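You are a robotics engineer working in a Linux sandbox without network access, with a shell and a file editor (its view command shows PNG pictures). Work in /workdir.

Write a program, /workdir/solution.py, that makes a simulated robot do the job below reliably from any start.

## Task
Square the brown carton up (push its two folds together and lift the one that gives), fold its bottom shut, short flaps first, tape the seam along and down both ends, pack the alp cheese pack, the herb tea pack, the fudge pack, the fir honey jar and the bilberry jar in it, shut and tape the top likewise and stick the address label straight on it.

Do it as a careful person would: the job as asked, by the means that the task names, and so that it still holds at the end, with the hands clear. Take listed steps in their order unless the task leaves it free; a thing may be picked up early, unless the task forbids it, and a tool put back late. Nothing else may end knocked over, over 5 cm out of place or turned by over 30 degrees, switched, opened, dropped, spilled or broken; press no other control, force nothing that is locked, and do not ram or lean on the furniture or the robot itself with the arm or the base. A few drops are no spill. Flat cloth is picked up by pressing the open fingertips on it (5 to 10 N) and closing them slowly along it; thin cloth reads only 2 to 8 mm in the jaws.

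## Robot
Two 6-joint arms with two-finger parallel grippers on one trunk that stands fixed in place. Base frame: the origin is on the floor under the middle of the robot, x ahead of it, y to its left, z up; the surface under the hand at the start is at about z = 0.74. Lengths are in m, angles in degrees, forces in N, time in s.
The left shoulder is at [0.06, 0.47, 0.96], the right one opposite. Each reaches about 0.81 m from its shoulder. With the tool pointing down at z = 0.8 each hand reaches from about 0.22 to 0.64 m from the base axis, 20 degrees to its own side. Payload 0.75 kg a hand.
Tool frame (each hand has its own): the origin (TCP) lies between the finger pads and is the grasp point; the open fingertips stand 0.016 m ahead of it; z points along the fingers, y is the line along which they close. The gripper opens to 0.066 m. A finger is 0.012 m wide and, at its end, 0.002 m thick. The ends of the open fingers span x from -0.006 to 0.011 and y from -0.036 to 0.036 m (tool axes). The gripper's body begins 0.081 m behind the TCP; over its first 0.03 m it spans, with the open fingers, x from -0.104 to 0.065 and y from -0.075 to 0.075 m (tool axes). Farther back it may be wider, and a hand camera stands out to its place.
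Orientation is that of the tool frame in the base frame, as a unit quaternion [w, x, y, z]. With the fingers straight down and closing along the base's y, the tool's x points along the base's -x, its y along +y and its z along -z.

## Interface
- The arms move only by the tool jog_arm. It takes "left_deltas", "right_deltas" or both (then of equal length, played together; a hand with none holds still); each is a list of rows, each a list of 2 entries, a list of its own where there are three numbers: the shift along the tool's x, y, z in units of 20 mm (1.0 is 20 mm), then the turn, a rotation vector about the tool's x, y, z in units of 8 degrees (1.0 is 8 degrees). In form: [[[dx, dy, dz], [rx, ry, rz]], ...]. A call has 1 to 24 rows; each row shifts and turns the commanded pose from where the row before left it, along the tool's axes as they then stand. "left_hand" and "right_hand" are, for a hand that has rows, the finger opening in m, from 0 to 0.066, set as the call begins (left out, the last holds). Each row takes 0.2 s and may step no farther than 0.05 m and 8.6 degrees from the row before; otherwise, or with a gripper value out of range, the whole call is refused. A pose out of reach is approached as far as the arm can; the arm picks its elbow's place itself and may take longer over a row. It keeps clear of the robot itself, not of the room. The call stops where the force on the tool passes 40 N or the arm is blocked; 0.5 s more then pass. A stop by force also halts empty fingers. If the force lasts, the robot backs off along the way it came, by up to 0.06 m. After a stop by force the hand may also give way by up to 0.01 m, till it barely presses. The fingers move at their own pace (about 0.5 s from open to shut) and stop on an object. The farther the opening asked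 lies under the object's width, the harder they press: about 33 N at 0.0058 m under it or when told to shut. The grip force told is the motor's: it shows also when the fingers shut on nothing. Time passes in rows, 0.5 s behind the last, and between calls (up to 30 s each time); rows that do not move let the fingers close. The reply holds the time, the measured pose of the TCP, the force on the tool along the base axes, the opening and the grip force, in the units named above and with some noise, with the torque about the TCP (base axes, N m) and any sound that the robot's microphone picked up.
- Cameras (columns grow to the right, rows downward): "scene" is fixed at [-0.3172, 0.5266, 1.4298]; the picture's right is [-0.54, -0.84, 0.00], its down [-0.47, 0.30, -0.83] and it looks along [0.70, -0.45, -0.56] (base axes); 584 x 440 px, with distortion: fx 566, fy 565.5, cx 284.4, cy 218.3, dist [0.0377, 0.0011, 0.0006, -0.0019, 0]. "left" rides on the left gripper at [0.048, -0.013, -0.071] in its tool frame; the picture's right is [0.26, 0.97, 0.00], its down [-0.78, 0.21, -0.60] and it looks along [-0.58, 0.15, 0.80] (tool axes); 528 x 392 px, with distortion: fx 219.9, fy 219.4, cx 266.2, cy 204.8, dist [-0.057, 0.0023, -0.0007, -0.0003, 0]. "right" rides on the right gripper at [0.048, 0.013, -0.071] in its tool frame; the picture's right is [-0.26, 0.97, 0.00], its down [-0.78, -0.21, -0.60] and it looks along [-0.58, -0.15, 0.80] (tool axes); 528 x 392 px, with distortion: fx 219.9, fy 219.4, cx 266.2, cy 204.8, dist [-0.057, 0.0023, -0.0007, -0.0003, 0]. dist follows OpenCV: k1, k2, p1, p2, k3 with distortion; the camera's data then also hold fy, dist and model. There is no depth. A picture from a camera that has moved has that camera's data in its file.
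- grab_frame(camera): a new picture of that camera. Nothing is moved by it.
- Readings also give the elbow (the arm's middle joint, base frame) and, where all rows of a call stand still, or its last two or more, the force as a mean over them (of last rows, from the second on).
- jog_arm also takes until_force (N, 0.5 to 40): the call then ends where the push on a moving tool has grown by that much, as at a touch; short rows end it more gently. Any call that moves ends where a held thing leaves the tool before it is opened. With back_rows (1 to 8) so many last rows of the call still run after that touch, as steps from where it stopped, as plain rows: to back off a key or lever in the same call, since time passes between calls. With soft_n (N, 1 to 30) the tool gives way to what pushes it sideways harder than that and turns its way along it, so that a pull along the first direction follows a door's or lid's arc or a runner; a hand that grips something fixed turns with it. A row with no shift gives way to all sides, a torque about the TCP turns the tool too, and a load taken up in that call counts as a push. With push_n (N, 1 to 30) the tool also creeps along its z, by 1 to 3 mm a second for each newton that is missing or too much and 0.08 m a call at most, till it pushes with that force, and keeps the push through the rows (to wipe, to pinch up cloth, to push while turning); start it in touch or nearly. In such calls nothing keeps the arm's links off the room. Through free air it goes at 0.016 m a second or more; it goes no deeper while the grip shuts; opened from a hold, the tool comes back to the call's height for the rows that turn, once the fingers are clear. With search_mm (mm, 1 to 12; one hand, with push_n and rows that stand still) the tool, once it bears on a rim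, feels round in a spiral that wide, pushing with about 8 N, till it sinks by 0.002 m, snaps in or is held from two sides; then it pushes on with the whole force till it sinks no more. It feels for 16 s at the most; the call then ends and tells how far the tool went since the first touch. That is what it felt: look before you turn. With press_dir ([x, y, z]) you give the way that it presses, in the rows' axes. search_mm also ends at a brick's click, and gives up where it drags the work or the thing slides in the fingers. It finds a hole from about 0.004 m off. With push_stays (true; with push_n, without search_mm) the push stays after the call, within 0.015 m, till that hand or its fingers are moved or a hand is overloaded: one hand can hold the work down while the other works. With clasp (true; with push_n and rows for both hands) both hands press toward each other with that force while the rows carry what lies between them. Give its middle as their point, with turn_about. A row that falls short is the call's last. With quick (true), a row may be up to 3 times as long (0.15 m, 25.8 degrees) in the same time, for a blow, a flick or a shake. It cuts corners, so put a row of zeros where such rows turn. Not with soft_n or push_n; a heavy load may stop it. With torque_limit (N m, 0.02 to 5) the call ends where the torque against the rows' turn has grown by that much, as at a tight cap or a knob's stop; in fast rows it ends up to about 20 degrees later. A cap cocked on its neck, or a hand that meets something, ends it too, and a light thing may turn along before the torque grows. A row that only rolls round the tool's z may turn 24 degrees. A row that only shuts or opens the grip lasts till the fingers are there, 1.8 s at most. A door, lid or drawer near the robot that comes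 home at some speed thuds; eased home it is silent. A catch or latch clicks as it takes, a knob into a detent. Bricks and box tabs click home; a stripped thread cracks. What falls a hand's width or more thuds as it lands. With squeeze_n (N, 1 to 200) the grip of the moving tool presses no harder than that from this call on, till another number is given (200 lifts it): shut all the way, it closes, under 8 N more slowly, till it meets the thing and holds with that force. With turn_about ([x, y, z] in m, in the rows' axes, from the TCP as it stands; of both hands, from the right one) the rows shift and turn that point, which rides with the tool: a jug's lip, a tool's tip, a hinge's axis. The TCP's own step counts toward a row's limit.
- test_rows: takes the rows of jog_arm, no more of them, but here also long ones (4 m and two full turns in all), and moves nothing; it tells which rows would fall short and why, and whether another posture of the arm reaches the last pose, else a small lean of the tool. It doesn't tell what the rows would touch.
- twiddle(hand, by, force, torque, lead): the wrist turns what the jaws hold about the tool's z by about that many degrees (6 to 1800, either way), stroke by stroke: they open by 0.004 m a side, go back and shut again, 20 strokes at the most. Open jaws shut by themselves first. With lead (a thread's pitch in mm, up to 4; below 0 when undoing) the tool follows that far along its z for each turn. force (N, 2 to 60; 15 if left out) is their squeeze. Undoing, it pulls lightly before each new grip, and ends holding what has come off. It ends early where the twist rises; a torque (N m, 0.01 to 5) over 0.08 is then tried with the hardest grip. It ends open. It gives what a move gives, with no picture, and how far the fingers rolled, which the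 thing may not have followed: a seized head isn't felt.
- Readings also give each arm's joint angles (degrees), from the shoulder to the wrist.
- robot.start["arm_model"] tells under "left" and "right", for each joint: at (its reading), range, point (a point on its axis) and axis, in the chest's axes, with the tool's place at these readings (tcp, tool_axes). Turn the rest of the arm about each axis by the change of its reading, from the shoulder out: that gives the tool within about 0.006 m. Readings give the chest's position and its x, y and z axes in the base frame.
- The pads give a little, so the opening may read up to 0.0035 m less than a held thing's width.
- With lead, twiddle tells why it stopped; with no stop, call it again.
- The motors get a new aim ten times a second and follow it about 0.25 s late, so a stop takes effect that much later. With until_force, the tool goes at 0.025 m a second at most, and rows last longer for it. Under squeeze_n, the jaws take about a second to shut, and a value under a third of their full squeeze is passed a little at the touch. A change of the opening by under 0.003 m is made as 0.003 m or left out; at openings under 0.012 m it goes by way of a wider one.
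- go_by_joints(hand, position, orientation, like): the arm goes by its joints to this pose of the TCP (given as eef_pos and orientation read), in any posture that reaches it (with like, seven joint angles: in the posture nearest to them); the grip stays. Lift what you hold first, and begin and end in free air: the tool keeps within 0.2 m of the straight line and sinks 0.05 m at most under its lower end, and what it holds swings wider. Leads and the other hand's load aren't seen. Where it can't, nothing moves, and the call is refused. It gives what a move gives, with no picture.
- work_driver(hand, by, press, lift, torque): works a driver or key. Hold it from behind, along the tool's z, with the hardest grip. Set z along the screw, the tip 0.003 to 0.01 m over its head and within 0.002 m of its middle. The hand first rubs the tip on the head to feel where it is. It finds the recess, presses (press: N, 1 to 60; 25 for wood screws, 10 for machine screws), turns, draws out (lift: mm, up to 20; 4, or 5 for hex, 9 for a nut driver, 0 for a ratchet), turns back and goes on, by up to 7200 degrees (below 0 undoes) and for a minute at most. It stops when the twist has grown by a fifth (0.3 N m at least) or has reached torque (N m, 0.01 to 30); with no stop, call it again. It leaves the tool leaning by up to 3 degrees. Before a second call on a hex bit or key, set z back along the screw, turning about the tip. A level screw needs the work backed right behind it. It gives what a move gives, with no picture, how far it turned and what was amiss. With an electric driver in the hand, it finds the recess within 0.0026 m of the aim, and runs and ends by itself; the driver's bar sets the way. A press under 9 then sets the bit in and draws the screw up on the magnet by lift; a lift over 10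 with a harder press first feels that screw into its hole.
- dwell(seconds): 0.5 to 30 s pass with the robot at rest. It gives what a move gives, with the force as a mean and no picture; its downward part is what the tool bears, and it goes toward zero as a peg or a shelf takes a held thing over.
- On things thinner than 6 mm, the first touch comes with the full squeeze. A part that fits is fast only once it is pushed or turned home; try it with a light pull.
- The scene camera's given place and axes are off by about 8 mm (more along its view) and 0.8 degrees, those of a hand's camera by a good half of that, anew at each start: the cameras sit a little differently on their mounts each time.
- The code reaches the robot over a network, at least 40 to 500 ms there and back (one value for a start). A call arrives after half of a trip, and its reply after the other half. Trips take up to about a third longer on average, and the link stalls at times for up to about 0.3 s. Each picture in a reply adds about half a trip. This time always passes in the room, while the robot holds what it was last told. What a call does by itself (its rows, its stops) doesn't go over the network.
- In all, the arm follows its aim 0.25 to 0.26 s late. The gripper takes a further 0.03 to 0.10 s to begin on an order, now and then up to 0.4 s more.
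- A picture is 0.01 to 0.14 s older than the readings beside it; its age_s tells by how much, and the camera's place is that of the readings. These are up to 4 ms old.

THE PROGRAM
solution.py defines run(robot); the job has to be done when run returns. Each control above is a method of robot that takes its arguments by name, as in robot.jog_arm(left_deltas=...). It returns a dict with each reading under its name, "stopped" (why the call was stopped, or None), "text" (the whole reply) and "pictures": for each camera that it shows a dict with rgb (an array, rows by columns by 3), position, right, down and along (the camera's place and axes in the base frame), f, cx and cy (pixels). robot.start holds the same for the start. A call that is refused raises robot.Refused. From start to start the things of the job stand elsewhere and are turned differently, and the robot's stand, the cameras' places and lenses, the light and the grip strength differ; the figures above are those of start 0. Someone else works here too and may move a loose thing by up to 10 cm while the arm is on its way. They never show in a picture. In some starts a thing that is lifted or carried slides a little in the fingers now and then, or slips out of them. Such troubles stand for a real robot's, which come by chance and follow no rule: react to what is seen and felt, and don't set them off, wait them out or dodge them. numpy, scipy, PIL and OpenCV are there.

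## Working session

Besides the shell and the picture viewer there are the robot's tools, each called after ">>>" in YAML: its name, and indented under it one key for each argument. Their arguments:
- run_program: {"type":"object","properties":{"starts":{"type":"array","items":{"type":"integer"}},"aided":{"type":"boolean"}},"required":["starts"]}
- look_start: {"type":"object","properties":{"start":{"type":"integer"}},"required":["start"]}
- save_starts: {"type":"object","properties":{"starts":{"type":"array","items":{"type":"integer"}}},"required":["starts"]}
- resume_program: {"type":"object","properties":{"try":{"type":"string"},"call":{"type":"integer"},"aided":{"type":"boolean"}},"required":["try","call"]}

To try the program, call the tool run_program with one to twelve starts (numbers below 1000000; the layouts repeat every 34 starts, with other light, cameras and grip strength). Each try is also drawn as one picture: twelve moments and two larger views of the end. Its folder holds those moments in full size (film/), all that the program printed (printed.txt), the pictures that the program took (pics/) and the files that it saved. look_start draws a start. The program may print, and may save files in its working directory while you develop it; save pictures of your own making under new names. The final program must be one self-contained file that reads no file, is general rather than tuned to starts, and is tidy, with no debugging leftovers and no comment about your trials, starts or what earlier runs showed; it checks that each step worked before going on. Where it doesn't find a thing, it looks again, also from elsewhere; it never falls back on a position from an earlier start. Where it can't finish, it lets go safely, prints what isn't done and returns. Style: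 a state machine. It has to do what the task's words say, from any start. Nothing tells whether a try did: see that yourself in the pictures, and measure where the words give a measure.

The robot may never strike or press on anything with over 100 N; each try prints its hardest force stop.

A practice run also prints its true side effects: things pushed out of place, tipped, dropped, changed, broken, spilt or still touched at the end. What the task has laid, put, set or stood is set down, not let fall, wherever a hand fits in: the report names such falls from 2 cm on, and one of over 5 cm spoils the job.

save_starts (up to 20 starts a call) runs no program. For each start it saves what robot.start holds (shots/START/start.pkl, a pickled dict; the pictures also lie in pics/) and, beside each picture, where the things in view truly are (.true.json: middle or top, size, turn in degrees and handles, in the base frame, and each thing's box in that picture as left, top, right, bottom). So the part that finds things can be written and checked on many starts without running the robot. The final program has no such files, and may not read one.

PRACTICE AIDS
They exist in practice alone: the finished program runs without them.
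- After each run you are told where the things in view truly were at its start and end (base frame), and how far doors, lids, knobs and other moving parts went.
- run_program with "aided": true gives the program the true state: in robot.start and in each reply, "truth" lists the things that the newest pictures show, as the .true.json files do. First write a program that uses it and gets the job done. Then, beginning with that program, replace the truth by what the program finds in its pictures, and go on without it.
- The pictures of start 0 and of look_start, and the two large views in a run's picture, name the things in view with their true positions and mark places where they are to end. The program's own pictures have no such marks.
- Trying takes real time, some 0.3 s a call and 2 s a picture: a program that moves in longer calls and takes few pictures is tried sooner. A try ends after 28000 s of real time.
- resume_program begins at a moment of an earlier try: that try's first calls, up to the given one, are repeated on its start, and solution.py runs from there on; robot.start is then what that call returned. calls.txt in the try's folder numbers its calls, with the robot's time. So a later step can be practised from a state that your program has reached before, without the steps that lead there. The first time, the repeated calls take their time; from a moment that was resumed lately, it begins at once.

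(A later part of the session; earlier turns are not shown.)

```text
truly, at the start (base frame, m): brown carton middle [0.332, -0.044, 0.742], turned -83.0 degrees; alp cheese pack middle [0.235, 0.16, 0.761], turned -179.0 degrees; brown carton inside top [0.283, -0.05, 0.829], turned -83.0 degrees; herb tea pack middle [0.353, 0.177, 0.762], turned -159.0 degrees; fudge pack middle [0.541, 0.236, 0.756], turned 147.0 degrees; fir honey jar middle [0.492, 0.341, 0.764], turned -28.0 degrees; bilberry jar middle [0.247, 0.318, 0.764], turned 175.0 degrees; address label middle [0.319, -0.553, 0.815], turned -94.0 degrees; brown carton left wall middle [0.328, -0.009, 0.749], turned to 2.0 degrees (shut 90.0, open 0.0); brown carton back wall middle [0.353, -0.212, 0.752], turned to 178.0 degrees (shut 90.0, open 0.0); brown carton front top flap middle [0.43, -0.032, 0.742], turned to 0.0 degrees (shut 90.0, open 0.0); brown carton front bottom flap middle [0.234, -0.056, 0.742], turned to 0.0 degrees (shut 90.0, open 0.0); brown carton left top flap middle [0.422, 0.003, 0.749], turned to 0.0 degrees (shut 90.0, open 0.0); brown carton left bottom flap middle [0.234, -0.021, 0.749], turned to 0.0 degrees (shut 90.0, open 0.0); brown carton back top flap middle [0.451, -0.2, 0.752], turned to 0.0 degrees (shut 90.0, open 0.0); brown carton back bottom flap middle [0.255, -0.225, 0.752], turned to 0.0 degrees (shut 90.0, open 0.0)
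truly, at the end (base frame, m): brown carton middle [0.404, 0.051, 0.797], turned -25.0 degrees; address label middle [0.358, -0.063, 0.855], turned 63.0 degrees; red tape gun middle [0.378, -0.392, 0.769], turned -2.0 degrees; label feeder middle [0.345, -0.555, 0.777], turned -94.0 degrees; brown carton back wall middle [0.333, -0.107, 0.797], turned to 91.1 degrees (shut 90.0, open 0.0); brown carton back top flap middle [0.351, -0.068, 0.853], turned to 90.2 degrees (shut 90.0, open 0.0); brown carton right top flap middle [0.439, -0.062, 0.849], turned to 89.9 degrees (shut 90.0, open 0.0); brown carton right wall middle [0.479, -0.08, 0.797], turned to 88.9 degrees (shut 90.0, open 0.0); brown carton front top flap middle [0.385, 0.012, 0.853], turned to 90.2 degrees (shut 90.0, open 0.0); brown carton left top flap middle [0.297, 0.006, 0.849], turned to 89.9 degrees (shut 90.0, open 0.0); brown carton back bottom flap middle [0.351, -0.068, 0.742], turned to 90.0 degrees (shut 90.0, open 0.0); brown carton left wall middle [0.258, 0.023, 0.797], turned to 88.9 degrees (shut 90.0, open 0.0)
truly, parts that move: brown carton left wall turns from 90 (shut) to 0 (open) degrees: 2 at the start, 2 to 135 on the way, 88.9 at the end; brown carton back wall turns from 90 (shut) to 0 (open) degrees: 178 at the start, 45 to 178 on the way, 91.1 at the end; brown carton front top flap turns from 90 (shut) to 0 (open) degrees: 0 at the start, -84.8 to 90.3 on the way, 90.2 at the end; brown carton front bottom flap turns from 90 (shut) to 0 (open) degrees: 0 at the start, 0 to 90.3 on the way, 90 at the end; brown carton left top flap turns from 90 (shut) to 0 (open) degrees: 0 at the start, -87.1 to 127 on the way, 89.9 at the end; brown carton left bottom flap turns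 from 90 (shut) to 0 (open) degrees: 0 at the start, 0 to 147.9 on the way, 89.7 at the end; brown carton back top flap turns from 90 (shut) to 0 (open) degrees: 0 at the start, -84.5 to 90.3 on the way, 90.2 at the end; brown carton back bottom flap turns from 90 (shut) to 0 (open) degrees: 0 at the start, -2.6 to 90.3 on the way, 90 at the end

start 266: the program ran to its end; ended at 1697 s after 755 calls; force stops 0; side effects: none; picture: runs/122_start266/film.png
truly, at the start (base frame, m): brown carton middle [0.319, 0.145, 0.742], turned -77.0 degrees; alp cheese pack middle [0.241, 0.441, 0.761], turned -57.0 degrees; brown carton inside top [0.271, 0.134, 0.828], turned -77.0 degrees; herb tea pack middle [0.343, 0.35, 0.762], turned 94.0 degrees; fudge pack middle [0.527, 0.327, 0.756], turned -37.0 degrees; fir honey jar middle [0.378, 0.475, 0.764], turned 175.0 degrees; bilberry jar middle [0.47, 0.528, 0.764], turned 154.0 degrees; address label middle [0.358, -0.372, 0.815], turned -88.0 degrees; brown carton back bottom flap middle [0.261, -0.042, 0.752], turned to 0.0 degrees (shut 90.0, open 0.0); brown carton back wall middle [0.357, -0.02, 0.752], turned to 178.0 degrees (shut 90.0, open 0.0); brown carton front bottom flap middle [0.223, 0.123, 0.742], turned to 0.0 degrees (shut 90.0, open 0.0); brown carton left bottom flap middle [0.219, 0.159, 0.749], turned to 0.0 degrees (shut 90.0, open 0.0); brown carton left wall middle [0.311, 0.18, 0.749], turned to 2.0 degrees (shut 90.0, open 0.0); brown carton back top flap middle [0.453, 0.002, 0.752], turned to 0.0 degrees (shut 90.0, open 0.0); brown carton front top flap middle [0.415, 0.167, 0.742], turned to 0.0 degrees (shut 90.0, open 0.0); brown carton left top flap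 middle [0.404, 0.201, 0.749], turned to 0.0 degrees (shut 90.0, open 0.0)
truly, at the end (base frame, m): brown carton middle [0.389, 0.072, 0.797], turned -23.0 degrees; address label middle [0.344, -0.043, 0.855], turned 66.0 degrees; label feeder middle [0.384, -0.371, 0.777], turned -88.0 degrees; red tape gun middle [0.468, -0.211, 0.769], turned 4.0 degrees; brown carton back wall middle [0.323, -0.088, 0.797], turned to 90.8 degrees (shut 90.0, open 0.0); brown carton back top flap middle [0.34, -0.048, 0.853], turned to 90.2 degrees (shut 90.0, open 0.0); brown carton front top flap middle [0.372, 0.033, 0.853], turned to 90.2 degrees (shut 90.0, open 0.0); brown carton left top flap middle [0.284, 0.024, 0.849], turned to 89.9 degrees (shut 90.0, open 0.0); brown carton right top flap middle [0.428, -0.04, 0.849], turned to 89.9 degrees (shut 90.0, open 0.0); brown carton left wall middle [0.244, 0.04, 0.797], turned to 89.2 degrees (shut 90.0, open 0.0); brown carton right wall middle [0.468, -0.056, 0.797], turned to 89.2 degrees (shut 90.0, open 0.0)
truly, parts that move: brown carton back bottom flap turns from 90 (shut) to 0 (open) degrees: 0 at the start, -2.5 to 90.4 on the way, 90 at the end; brown carton back wall turns from 90 (shut) to 0 (open) degrees: 178 at the start, 45 to 178 on the way, 90.8 at the end; brown carton front bottom flap turns from 90 (shut) to 0 (open) degrees: 0 at the start, 0 to 90.4 on the way, 90 at the end; brown carton left bottom flap turns from 90 (shut) to 0 (open) degrees: 0 at the start, 0 to 148 on the way, 89.7 at the end; brown carton left wall turns from 90 (shut) to 0 (open) degrees: 2 at the start, 2 to 135 on the way, 89.2 at the end; brown carton back top flap turns from 90 (shut) to 0 (open) degrees: 0 at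 the start, -81.3 to 90.3 on the way, 90.2 at the end; brown carton front top flap turns from 90 (shut) to 0 (open) degrees: 0 at the start, -87.3 to 90.3 on the way, 90.2 at the end; brown carton left top flap turns from 90 (shut) to 0 (open) degrees: 0 at the start, -86.9 to 127 on the way, 89.9 at the end
While trying to tape the seam: the carton has got out of the tape gun's reach.
While trying to check the tape: there is not enough tape on the far end.

start 267: the program ran to its end; ended at 1325 s after 711 calls; force stops 0; side effects: none; picture: runs/122_start267/film.png
truly, at the start (base frame, m): brown carton middle [0.468, -0.015, 0.742], turned -90.0 degrees; alp cheese pack middle [0.37, 0.239, 0.761], turned 99.0 degrees; brown carton inside top [0.418, -0.015, 0.828], turned -90.0 degrees; herb tea pack middle [0.453, 0.2, 0.762], turned -87.0 degrees; fudge pack middle [0.569, 0.336, 0.756], turned -73.0 degrees; fir honey jar middle [0.422, 0.397, 0.764], turned -142.0 degrees; bilberry jar middle [0.623, 0.208, 0.764], turned -100.0 degrees; address label middle [0.443, -0.55, 0.815], turned -90.0 degrees; brown carton back bottom flap middle [0.369, -0.185, 0.752], turned to 0.0 degrees (shut 90.0, open 0.0); brown carton front bottom flap middle [0.369, -0.015, 0.742], turned to 0.0 degrees (shut 90.0, open 0.0); brown carton left bottom flap middle [0.373, 0.02, 0.749], turned to 0.0 degrees (shut 90.0, open 0.0); brown carton back wall middle [0.468, -0.185, 0.752], turned to 178.0 degrees (shut 90.0, open 0.0); brown carton left wall middle [0.468, 0.02, 0.749], turned to 2.0 degrees (shut 90.0, open 0.0); brown carton back top flap middle [0.567, -0.185, 0.752], turned to 0.0 degrees (shut 90.0, open 0.0); brown carton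 front top flap middle [0.567, -0.015, 0.742], turned to 0.0 degrees (shut 90.0, open 0.0); brown carton left top flap middle [0.563, 0.02, 0.749], turned to 0.0 degrees (shut 90.0, open 0.0)
truly, at the end (base frame, m): brown carton middle [0.394, 0.059, 0.797], turned -26.0 degrees; address label middle [0.344, -0.056, 0.855], turned 64.0 degrees; red tape gun middle [0.495, -0.391, 0.769], turned -6.0 degrees; label feeder middle [0.469, -0.55, 0.777], turned -90.0 degrees; brown carton back wall middle [0.324, -0.1, 0.797], turned to 91.8 degrees (shut 90.0, open 0.0); brown carton back top flap middle [0.343, -0.061, 0.853], turned to 90.2 degrees (shut 90.0, open 0.0); brown carton right top flap middle [0.43, -0.056, 0.849], turned to 90.0 degrees (shut 90.0, open 0.0); brown carton right wall middle [0.469, -0.073, 0.797], turned to 88.2 degrees (shut 90.0, open 0.0); brown carton front top flap middle [0.376, 0.02, 0.853], turned to 90.2 degrees (shut 90.0, open 0.0); brown carton left top flap middle [0.289, 0.015, 0.849], turned to 90.0 degrees (shut 90.0, open 0.0); brown carton left wall middle [0.249, 0.032, 0.797], turned to 88.2 degrees (shut 90.0, open 0.0)
truly, parts that move: brown carton back bottom flap turns from 90 (shut) to 0 (open) degrees: 0 at the start, -2.6 to 90.3 on the way, 90 at the end; brown carton front bottom flap turns from 90 (shut) to 0 (open) degrees: 0 at the start, -0.1 to 90.3 on the way, 90 at the end; brown carton left bottom flap turns from 90 (shut) to 0 (open) degrees: 0 at the start, 0 to 148.2 on the way, 89.7 at the end; brown carton back wall turns from 90 (shut) to 0 (open) degrees: 178 at the start, 45 to 178 on the way, 91.8 at the end; brown carton left wall turns from 90 (shut) to 0 (open) degrees: 2 at the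 start, 2 to 135 on the way, 88.2 at the end; brown carton back top flap turns from 90 (shut) to 0 (open) degrees: 0 at the start, -85.4 to 90.3 on the way, 90.2 at the end; brown carton front top flap turns from 90 (shut) to 0 (open) degrees: 0 at the start, -82.4 to 90.3 on the way, 90.2 at the end; brown carton left top flap turns from 90 (shut) to 0 (open) degrees: 0 at the start, -84.4 to 127 on the way, 90 at the end

start 268: the program ran to its end; ended at 1261 s after 722 calls; force stops 0; side effects: none; picture: runs/122_start268/film.png
truly, at the start (base frame, m): brown carton middle [0.368, 0.035, 0.742], turned -90.0 degrees; alp cheese pack middle [0.235, 0.228, 0.761], turned -38.0 degrees; brown carton inside top [0.318, 0.035, 0.828], turned -90.0 degrees; herb tea pack middle [0.355, 0.232, 0.762], turned 34.0 degrees; fudge pack middle [0.521, 0.301, 0.756], turned 38.0 degrees; fir honey jar middle [0.318, 0.436, 0.764], turned -114.0 degrees; bilberry jar middle [0.416, 0.421, 0.764], turned 85.0 degrees; address label middle [0.343, -0.5, 0.815], turned -90.0 degrees; brown carton left wall middle [0.368, 0.07, 0.749], turned to 2.0 degrees (shut 90.0, open 0.0); brown carton front bottom flap middle [0.269, 0.035, 0.742], turned to 0.0 degrees (shut 90.0, open 0.0); brown carton left bottom flap middle [0.273, 0.07, 0.749], turned to 0.0 degrees (shut 90.0, open 0.0); brown carton back wall middle [0.368, -0.135, 0.752], turned to 178.0 degrees (shut 90.0, open 0.0); brown carton front top flap middle [0.467, 0.035, 0.742], turned to 0.0 degrees (shut 90.0, open 0.0); brown carton left top flap middle [0.463, 0.07, 0.749], turned to 0.0 degrees (shut 90.0, open 0.0); brown carton back bottom flap middle [0.269, -0.135, 0.752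], turned to 0.0 degrees (shut 90.0, open 0.0); brown carton back top flap middle [0.467, -0.135, 0.752], turned to 0.0 degrees (shut 90.0, open 0.0)
truly, at the end (base frame, m): brown carton middle [0.4, 0.057, 0.797], turned -26.0 degrees; address label middle [0.347, -0.06, 0.855], turned 65.0 degrees; label feeder middle [0.369, -0.5, 0.777], turned -90.0 degrees; red tape gun middle [0.398, -0.339, 0.769], turned 5.0 degrees; brown carton back wall middle [0.329, -0.102, 0.797], turned to 92.1 degrees (shut 90.0, open 0.0); brown carton back top flap middle [0.348, -0.063, 0.853], turned to 90.2 degrees (shut 90.0, open 0.0); brown carton right top flap middle [0.435, -0.059, 0.849], turned to 90.0 degrees (shut 90.0, open 0.0); brown carton front top flap middle [0.381, 0.018, 0.853], turned to 90.2 degrees (shut 90.0, open 0.0); brown carton left top flap middle [0.295, 0.013, 0.849], turned to 90.0 degrees (shut 90.0, open 0.0); brown carton right wall middle [0.474, -0.076, 0.797], turned to 87.9 degrees (shut 90.0, open 0.0); brown carton left wall middle [0.255, 0.031, 0.797], turned to 87.9 degrees (shut 90.0, open 0.0)
truly, parts that move: brown carton left wall turns from 90 (shut) to 0 (open) degrees: 2 at the start, 2 to 135 on the way, 87.9 at the end; brown carton front bottom flap turns from 90 (shut) to 0 (open) degrees: 0 at the start, -0.7 to 90.4 on the way, 90 at the end; brown carton left bottom flap turns from 90 (shut) to 0 (open) degrees: 0 at the start, 0 to 147.9 on the way, 89.8 at the end; brown carton back wall turns from 90 (shut) to 0 (open) degrees: 178 at the start, 45 to 178 on the way, 92.1 at the end; brown carton front top flap turns from 90 (shut) to 0 (open) degrees: 0 at the start, -84.3 to 90.3 on the way, 90.2 at the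 end; brown carton left top flap turns from 90 (shut) to 0 (open) degrees: 0 at the start, -83.6 to 127 on the way, 90 at the end; brown carton back bottom flap turns from 90 (shut) to 0 (open) degrees: 0 at the start, -2.5 to 90.4 on the way, 90 at the end; brown carton back top flap turns from 90 (shut) to 0 (open) degrees: 0 at the start, -86.8 to 90.3 on the way, 90.2 at the end

start 269: the program ran to its end; ended at 1465 s after 742 calls; force stops 0; side effects: none; picture: runs/122_start269/film.png
truly, at the start (base frame, m): brown carton middle [0.447, -0.023, 0.742], turned -98.0 degrees; alp cheese pack middle [0.581, 0.325, 0.761], turned -116.0 degrees; brown carton inside top [0.398, -0.016, 0.828], turned -98.0 degrees; herb tea pack middle [0.454, 0.194, 0.762], turned 124.0 degrees; fudge pack middle [0.653, 0.135, 0.756], turned -7.0 degrees; fir honey jar middle [0.434, 0.41, 0.764], turned -169.0 degrees; bilberry jar middle [0.4, 0.32, 0.764], turned -57.0 degrees; address label middle [0.563, -0.563, 0.815], turned -80.0 degrees; brown carton back bottom flap middle [0.326, -0.178, 0.752], turned to 0.0 degrees (shut 90.0, open 0.0); brown carton front bottom flap middle [0.349, -0.01, 0.742], turned to 0.0 degrees (shut 90.0, open 0.0); brown carton right bottom flap middle [0.325, -0.213, 0.745], turned to -0.0 degrees (shut 90.0, open 0.0); brown carton back wall middle [0.424, -0.191, 0.752], turned to 178.0 degrees (shut 90.0, open 0.0); brown carton left bottom flap middle [0.358, 0.025, 0.749], turned to 0.0 degrees (shut 90.0, open 0.0); brown carton right wall middle [0.419, -0.226, 0.745], turned to 2.0 degrees (shut 90.0, open 0.0); brown carton left wall middle [0.452, 0.012, 0.749], turned to 2.0 degrees (shut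 90.0, open 0.0); brown carton back top flap middle [0.522, -0.205, 0.752], turned to 0.0 degrees (shut 90.0, open 0.0)
truly, at the end (base frame, m): brown carton middle [0.385, 0.048, 0.797], turned -27.0 degrees; address label middle [0.329, -0.064, 0.855], turned 63.0 degrees; red tape gun middle [0.502, -0.39, 0.769], turned -7.0 degrees; brown carton back top flap middle [0.33, -0.07, 0.853], turned to 90.2 degrees (shut 90.0, open 0.0); brown carton back wall middle [0.311, -0.109, 0.797], turned to 92.0 degrees (shut 90.0, open 0.0); brown carton right top flap middle [0.417, -0.067, 0.849], turned to 89.9 degrees (shut 90.0, open 0.0); label feeder middle [0.589, -0.559, 0.777], turned -80.0 degrees; brown carton right wall middle [0.456, -0.086, 0.797], turned to 88.0 degrees (shut 90.0, open 0.0); brown carton front top flap middle [0.365, 0.01, 0.853], turned to 90.2 degrees (shut 90.0, open 0.0); brown carton left top flap middle [0.278, 0.007, 0.849], turned to 89.9 degrees (shut 90.0, open 0.0); brown carton left wall middle [0.239, 0.025, 0.797], turned to 88.0 degrees (shut 90.0, open 0.0)
truly, parts that move: brown carton back bottom flap turns from 90 (shut) to 0 (open) degrees: 0 at the start, -2.6 to 90.3 on the way, 90 at the end; brown carton front bottom flap turns from 90 (shut) to 0 (open) degrees: 0 at the start, -1.1 to 90.3 on the way, 90 at the end; brown carton right bottom flap turns from 90 (shut) to 0 (open) degrees: -0 at the start, -0 to 148 on the way, 89.7 at the end; brown carton back wall turns from 90 (shut) to 0 (open) degrees: 178 at the start, 45 to 178 on the way, 92 at the end; brown carton left bottom flap turns from 90 (shut) to 0 (open) degrees: 0 at the start, 0 to 139.8 on the way, 89.7 at the end; brown carton right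 wall turns from 90 (shut) to 0 (open) degrees: 2 at the start, 2 to 135 on the way, 88 at the end; brown carton left wall turns from 90 (shut) to 0 (open) degrees: 2 at the start, 2 to 135 on the way, 88 at the end; brown carton back top flap turns from 90 (shut) to 0 (open) degrees: 0 at the start, -85.5 to 90.3 on the way, 90.2 at the end

start 270: the program ran to its end; ended at 1406 s after 705 calls; force stops 0; side effects: none; picture: runs/122_start270/film.png
truly, at the start (base frame, m): brown carton middle [0.468, 0.135, 0.742], turned -90.0 degrees; alp cheese pack middle [0.335, 0.383, 0.761], turned 75.0 degrees; brown carton inside top [0.418, 0.135, 0.828], turned -90.0 degrees; herb tea pack middle [0.421, 0.339, 0.762], turned -91.0 degrees; fudge pack middle [0.627, 0.37, 0.756], turned -62.0 degrees; fir honey jar middle [0.37, 0.483, 0.764], turned 115.0 degrees; bilberry jar middle [0.523, 0.304, 0.764], turned 91.0 degrees; address label middle [0.443, -0.4, 0.815], turned -90.0 degrees; brown carton back bottom flap middle [0.369, -0.035, 0.752], turned to 0.0 degrees (shut 90.0, open 0.0); brown carton right bottom flap middle [0.373, -0.07, 0.745], turned to -0.0 degrees (shut 90.0, open 0.0); brown carton left bottom flap middle [0.373, 0.17, 0.749], turned to 0.0 degrees (shut 90.0, open 0.0); brown carton front bottom flap middle [0.369, 0.135, 0.742], turned to 0.0 degrees (shut 90.0, open 0.0); brown carton back wall middle [0.468, -0.035, 0.752], turned to 178.0 degrees (shut 90.0, open 0.0); brown carton right wall middle [0.468, -0.07, 0.745], turned to 2.0 degrees (shut 90.0, open 0.0); brown carton left wall middle [0.468, 0.17, 0.749], turned to 2.0 degrees (shut 90.0, open 0.0); brown carton left top flap middle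 [0.563, 0.17, 0.749], turned to 0.0 degrees (shut 90.0, open 0.0)
truly, at the end (base frame, m): brown carton middle [0.404, 0.048, 0.797], turned -27.0 degrees; address label middle [0.35, -0.067, 0.855], turned 63.0 degrees; label feeder middle [0.469, -0.401, 0.777], turned -90.0 degrees; red tape gun middle [0.494, -0.241, 0.769], turned 10.0 degrees; brown carton back wall middle [0.328, -0.109, 0.797], turned to 91.0 degrees (shut 90.0, open 0.0); brown carton back top flap middle [0.348, -0.07, 0.853], turned to 90.2 degrees (shut 90.0, open 0.0); brown carton right top flap middle [0.436, -0.067, 0.849], turned to 90.0 degrees (shut 90.0, open 0.0); brown carton right wall middle [0.475, -0.086, 0.797], turned to 89.0 degrees (shut 90.0, open 0.0); brown carton front top flap middle [0.385, 0.009, 0.853], turned to 90.2 degrees (shut 90.0, open 0.0); brown carton left top flap middle [0.296, 0.006, 0.849], turned to 90.0 degrees (shut 90.0, open 0.0); brown carton back bottom flap middle [0.348, -0.07, 0.742], turned to 90.0 degrees (shut 90.0, open 0.0); brown carton left wall middle [0.258, 0.024, 0.797], turned to 89.0 degrees (shut 90.0, open 0.0)
truly, parts that move: brown carton back bottom flap turns from 90 (shut) to 0 (open) degrees: 0 at the start, -2.6 to 90.3 on the way, 90 at the end; brown carton right bottom flap turns from 90 (shut) to 0 (open) degrees: -0 at the start, -0 to 147.3 on the way, 89.7 at the end; brown carton left bottom flap turns from 90 (shut) to 0 (open) degrees: 0 at the start, 0 to 147.5 on the way, 89.7 at the end; brown carton front bottom flap turns from 90 (shut) to 0 (open) degrees: 0 at the start, 0 to 90.3 on the way, 90 at the end; brown carton back wall turns from 90 (shut) to 0 (open) degrees: 178 at the start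, 45 to 178 on the way, 91 at the end; brown carton right wall turns from 90 (shut) to 0 (open) degrees: 2 at the start, 2 to 90.9 on the way, 89 at the end; brown carton left wall turns from 90 (shut) to 0 (open) degrees: 2 at the start, 2 to 135 on the way, 89 at the end; brown carton left top flap turns from 90 (shut) to 0 (open) degrees: 0 at the start, -84.1 to 127 on the way, 90 at the end
```

```bash
cd /workdir; cmp solution.py sol_ctx29b.py && echo same; wc -l solution.py src/*.py; ls runs | grep '^122'; cat runs/122_start291/printed.txt | head -40; echo ----; cat runs/122_start259/printed.txt | head -60
```

```text
same
  3028 solution.py
   121 src/dev.py
   123 src/p0_base.py
   382 src/p1_arm.py
   344 src/p2_eye.py
   314 src/p3_things.py
   303 src/p4_cell.py
   595 src/p5_setup.py
   360 src/p6_shut.py
   383 src/p7_pack.py
   150 src/p8_label.py
   107 src/p9_job.py
   241 src/xlib.py
  6451 total
122_start259
122_start260
122_start262
122_start263
122_start264
122_start265
122_start266
122_start267
122_start268
122_start269
122_start270
122_start291
While trying to make room for squaring: the right arm has no way to get there.
While trying to make room for squaring: the right arm has no way to get there.
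While trying to make room for squaring: the right arm has no way to get there.
While trying to make room for squaring: the right arm has no way to get there.
Giving up at the carton's bottom, with 0 of 5 goods packed. Not done: make room for squaring, and all that follows it.
----
While trying to pack the goods: the carton does not show where it should be.
While trying to pack the goods: the carton does not show where it should be.
While trying to pack the goods: the carton does not show where it should be.
While trying to pack the goods: the carton does not show where it should be.
While trying to pack the goods: the carton does not show where it should be.
Giving up at the carton's top, with 2 of 5 goods packed. Not done: pack the goods, and all that follows it.
```

```bash
cd /workdir; cat tmp/ends.py; cat tmp/tl.py; python3 tmp/ends.py 122_start{260,262,263,264,265,266}; ls -la tmp/m.png
```

```text
"""the last low views of both carton ends, and the last label view, of final-build runs"""
import sys,cv2,numpy as np,glob,json,os
ims=[]
for run in sys.argv[1:]:
    fs=sorted(glob.glob(f'/workdir/runs/{run}/pics/*.json'),key=lambda f:int(os.path.basename(f).split('_')[0]))
    L=[]
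    for i,f in enumerate(fs):
        d=json.load(open(f))
        if 'scene' in f or 'along' not in d: continue
        L.append((f,np.array(d['position']),np.array(d['along'])))
    pairs=[(a[0],b[0]) for a,b in zip(L,L[1:]) if 'left' in a[0] and 'right' in b[0] and max(a[1][2],b[1][2])<1.0 and min(a[2][2],b[2][2])>-0.85]
    print(run,[os.path.basename(p[0]) for p in pairs])
    for f in pairs[-1]+(L[-1][0],):
        im=cv2.imread(f[:-5]+'.png')[10:290,104:424]; im=cv2.resize(im,(240,210),interpolation=cv2.INTER_AREA); cv2.putText(im,run.split('start')[1]+' '+os.path.basename(f)[:5],(4,16),0,0.5,(0,255,255),2); ims.append(im)
cols=6; ims+=[ims[0]*0]*(-len(ims)%cols)
cv2.imwrite('/workdir/tmp/m.png',np.vstack([np.hstack(ims[i:i+cols]) for i in range(0,len(ims),cols)]))
import sys,cv2,numpy as np,glob
run=sys.argv[1]; cols=int(sys.argv[2]); sc=float(sys.argv[3]); ims=[]
for n in sys.argv[4:]:
    f=glob.glob(f'/workdir/runs/{run}/pics/{int(n):03d}_*.png')[0]
    im=cv2.resize(cv2.imread(f),(int(528*sc),int(392*sc)),interpolation=cv2.INTER_AREA); cv2.putText(im,n,(4,16),0,0.55,(0,255,255),2); ims.append(im)
ims+=[ims[0]*0]*(-len(ims)%cols)
cv2.imwrite('/workdir/tmp/m.png',np.vstack([np.hstack(ims[i:i+cols]) for i in range(0,len(ims),cols)]))
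122_start260 ['015_left.json', '031_left.json', '045_left.json', '062_left.json', '083_left.json', '310_left.json', '549_left.json', '652_left.json', '661_left.json']
122_start262 ['014_left.json', '030_left.json', '043_left.json', '074_left.json', '091_left.json', '300_left.json', '552_left.json', '655_left.json', '665_left.json']
122_start263 ['013_left.json', '028_left.json', '041_left.json', '070_left.json', '294_left.json', '542_left.json', '646_left.json', '656_left.json']
122_start264 ['012_left.json', '028_left.json', '041_left.json', '057_left.json', '271_left.json', '511_left.json', '613_left.json', '623_left.json']
122_start265 ['015_left.json', '031_left.json', '044_left.json', '122_left.json', '141_left.json', '338_left.json', '586_left.json', '695_left.json', '705_left.json']
122_start266 ['015_left.json', '031_left.json', '045_left.json', '075_left.json', '096_left.json', '356_left.json', '594_left.json', '695_left.json', '706_left.json']
-rw-r--r-- 1 agent agent 1372021 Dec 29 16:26 tmp/m.png
```

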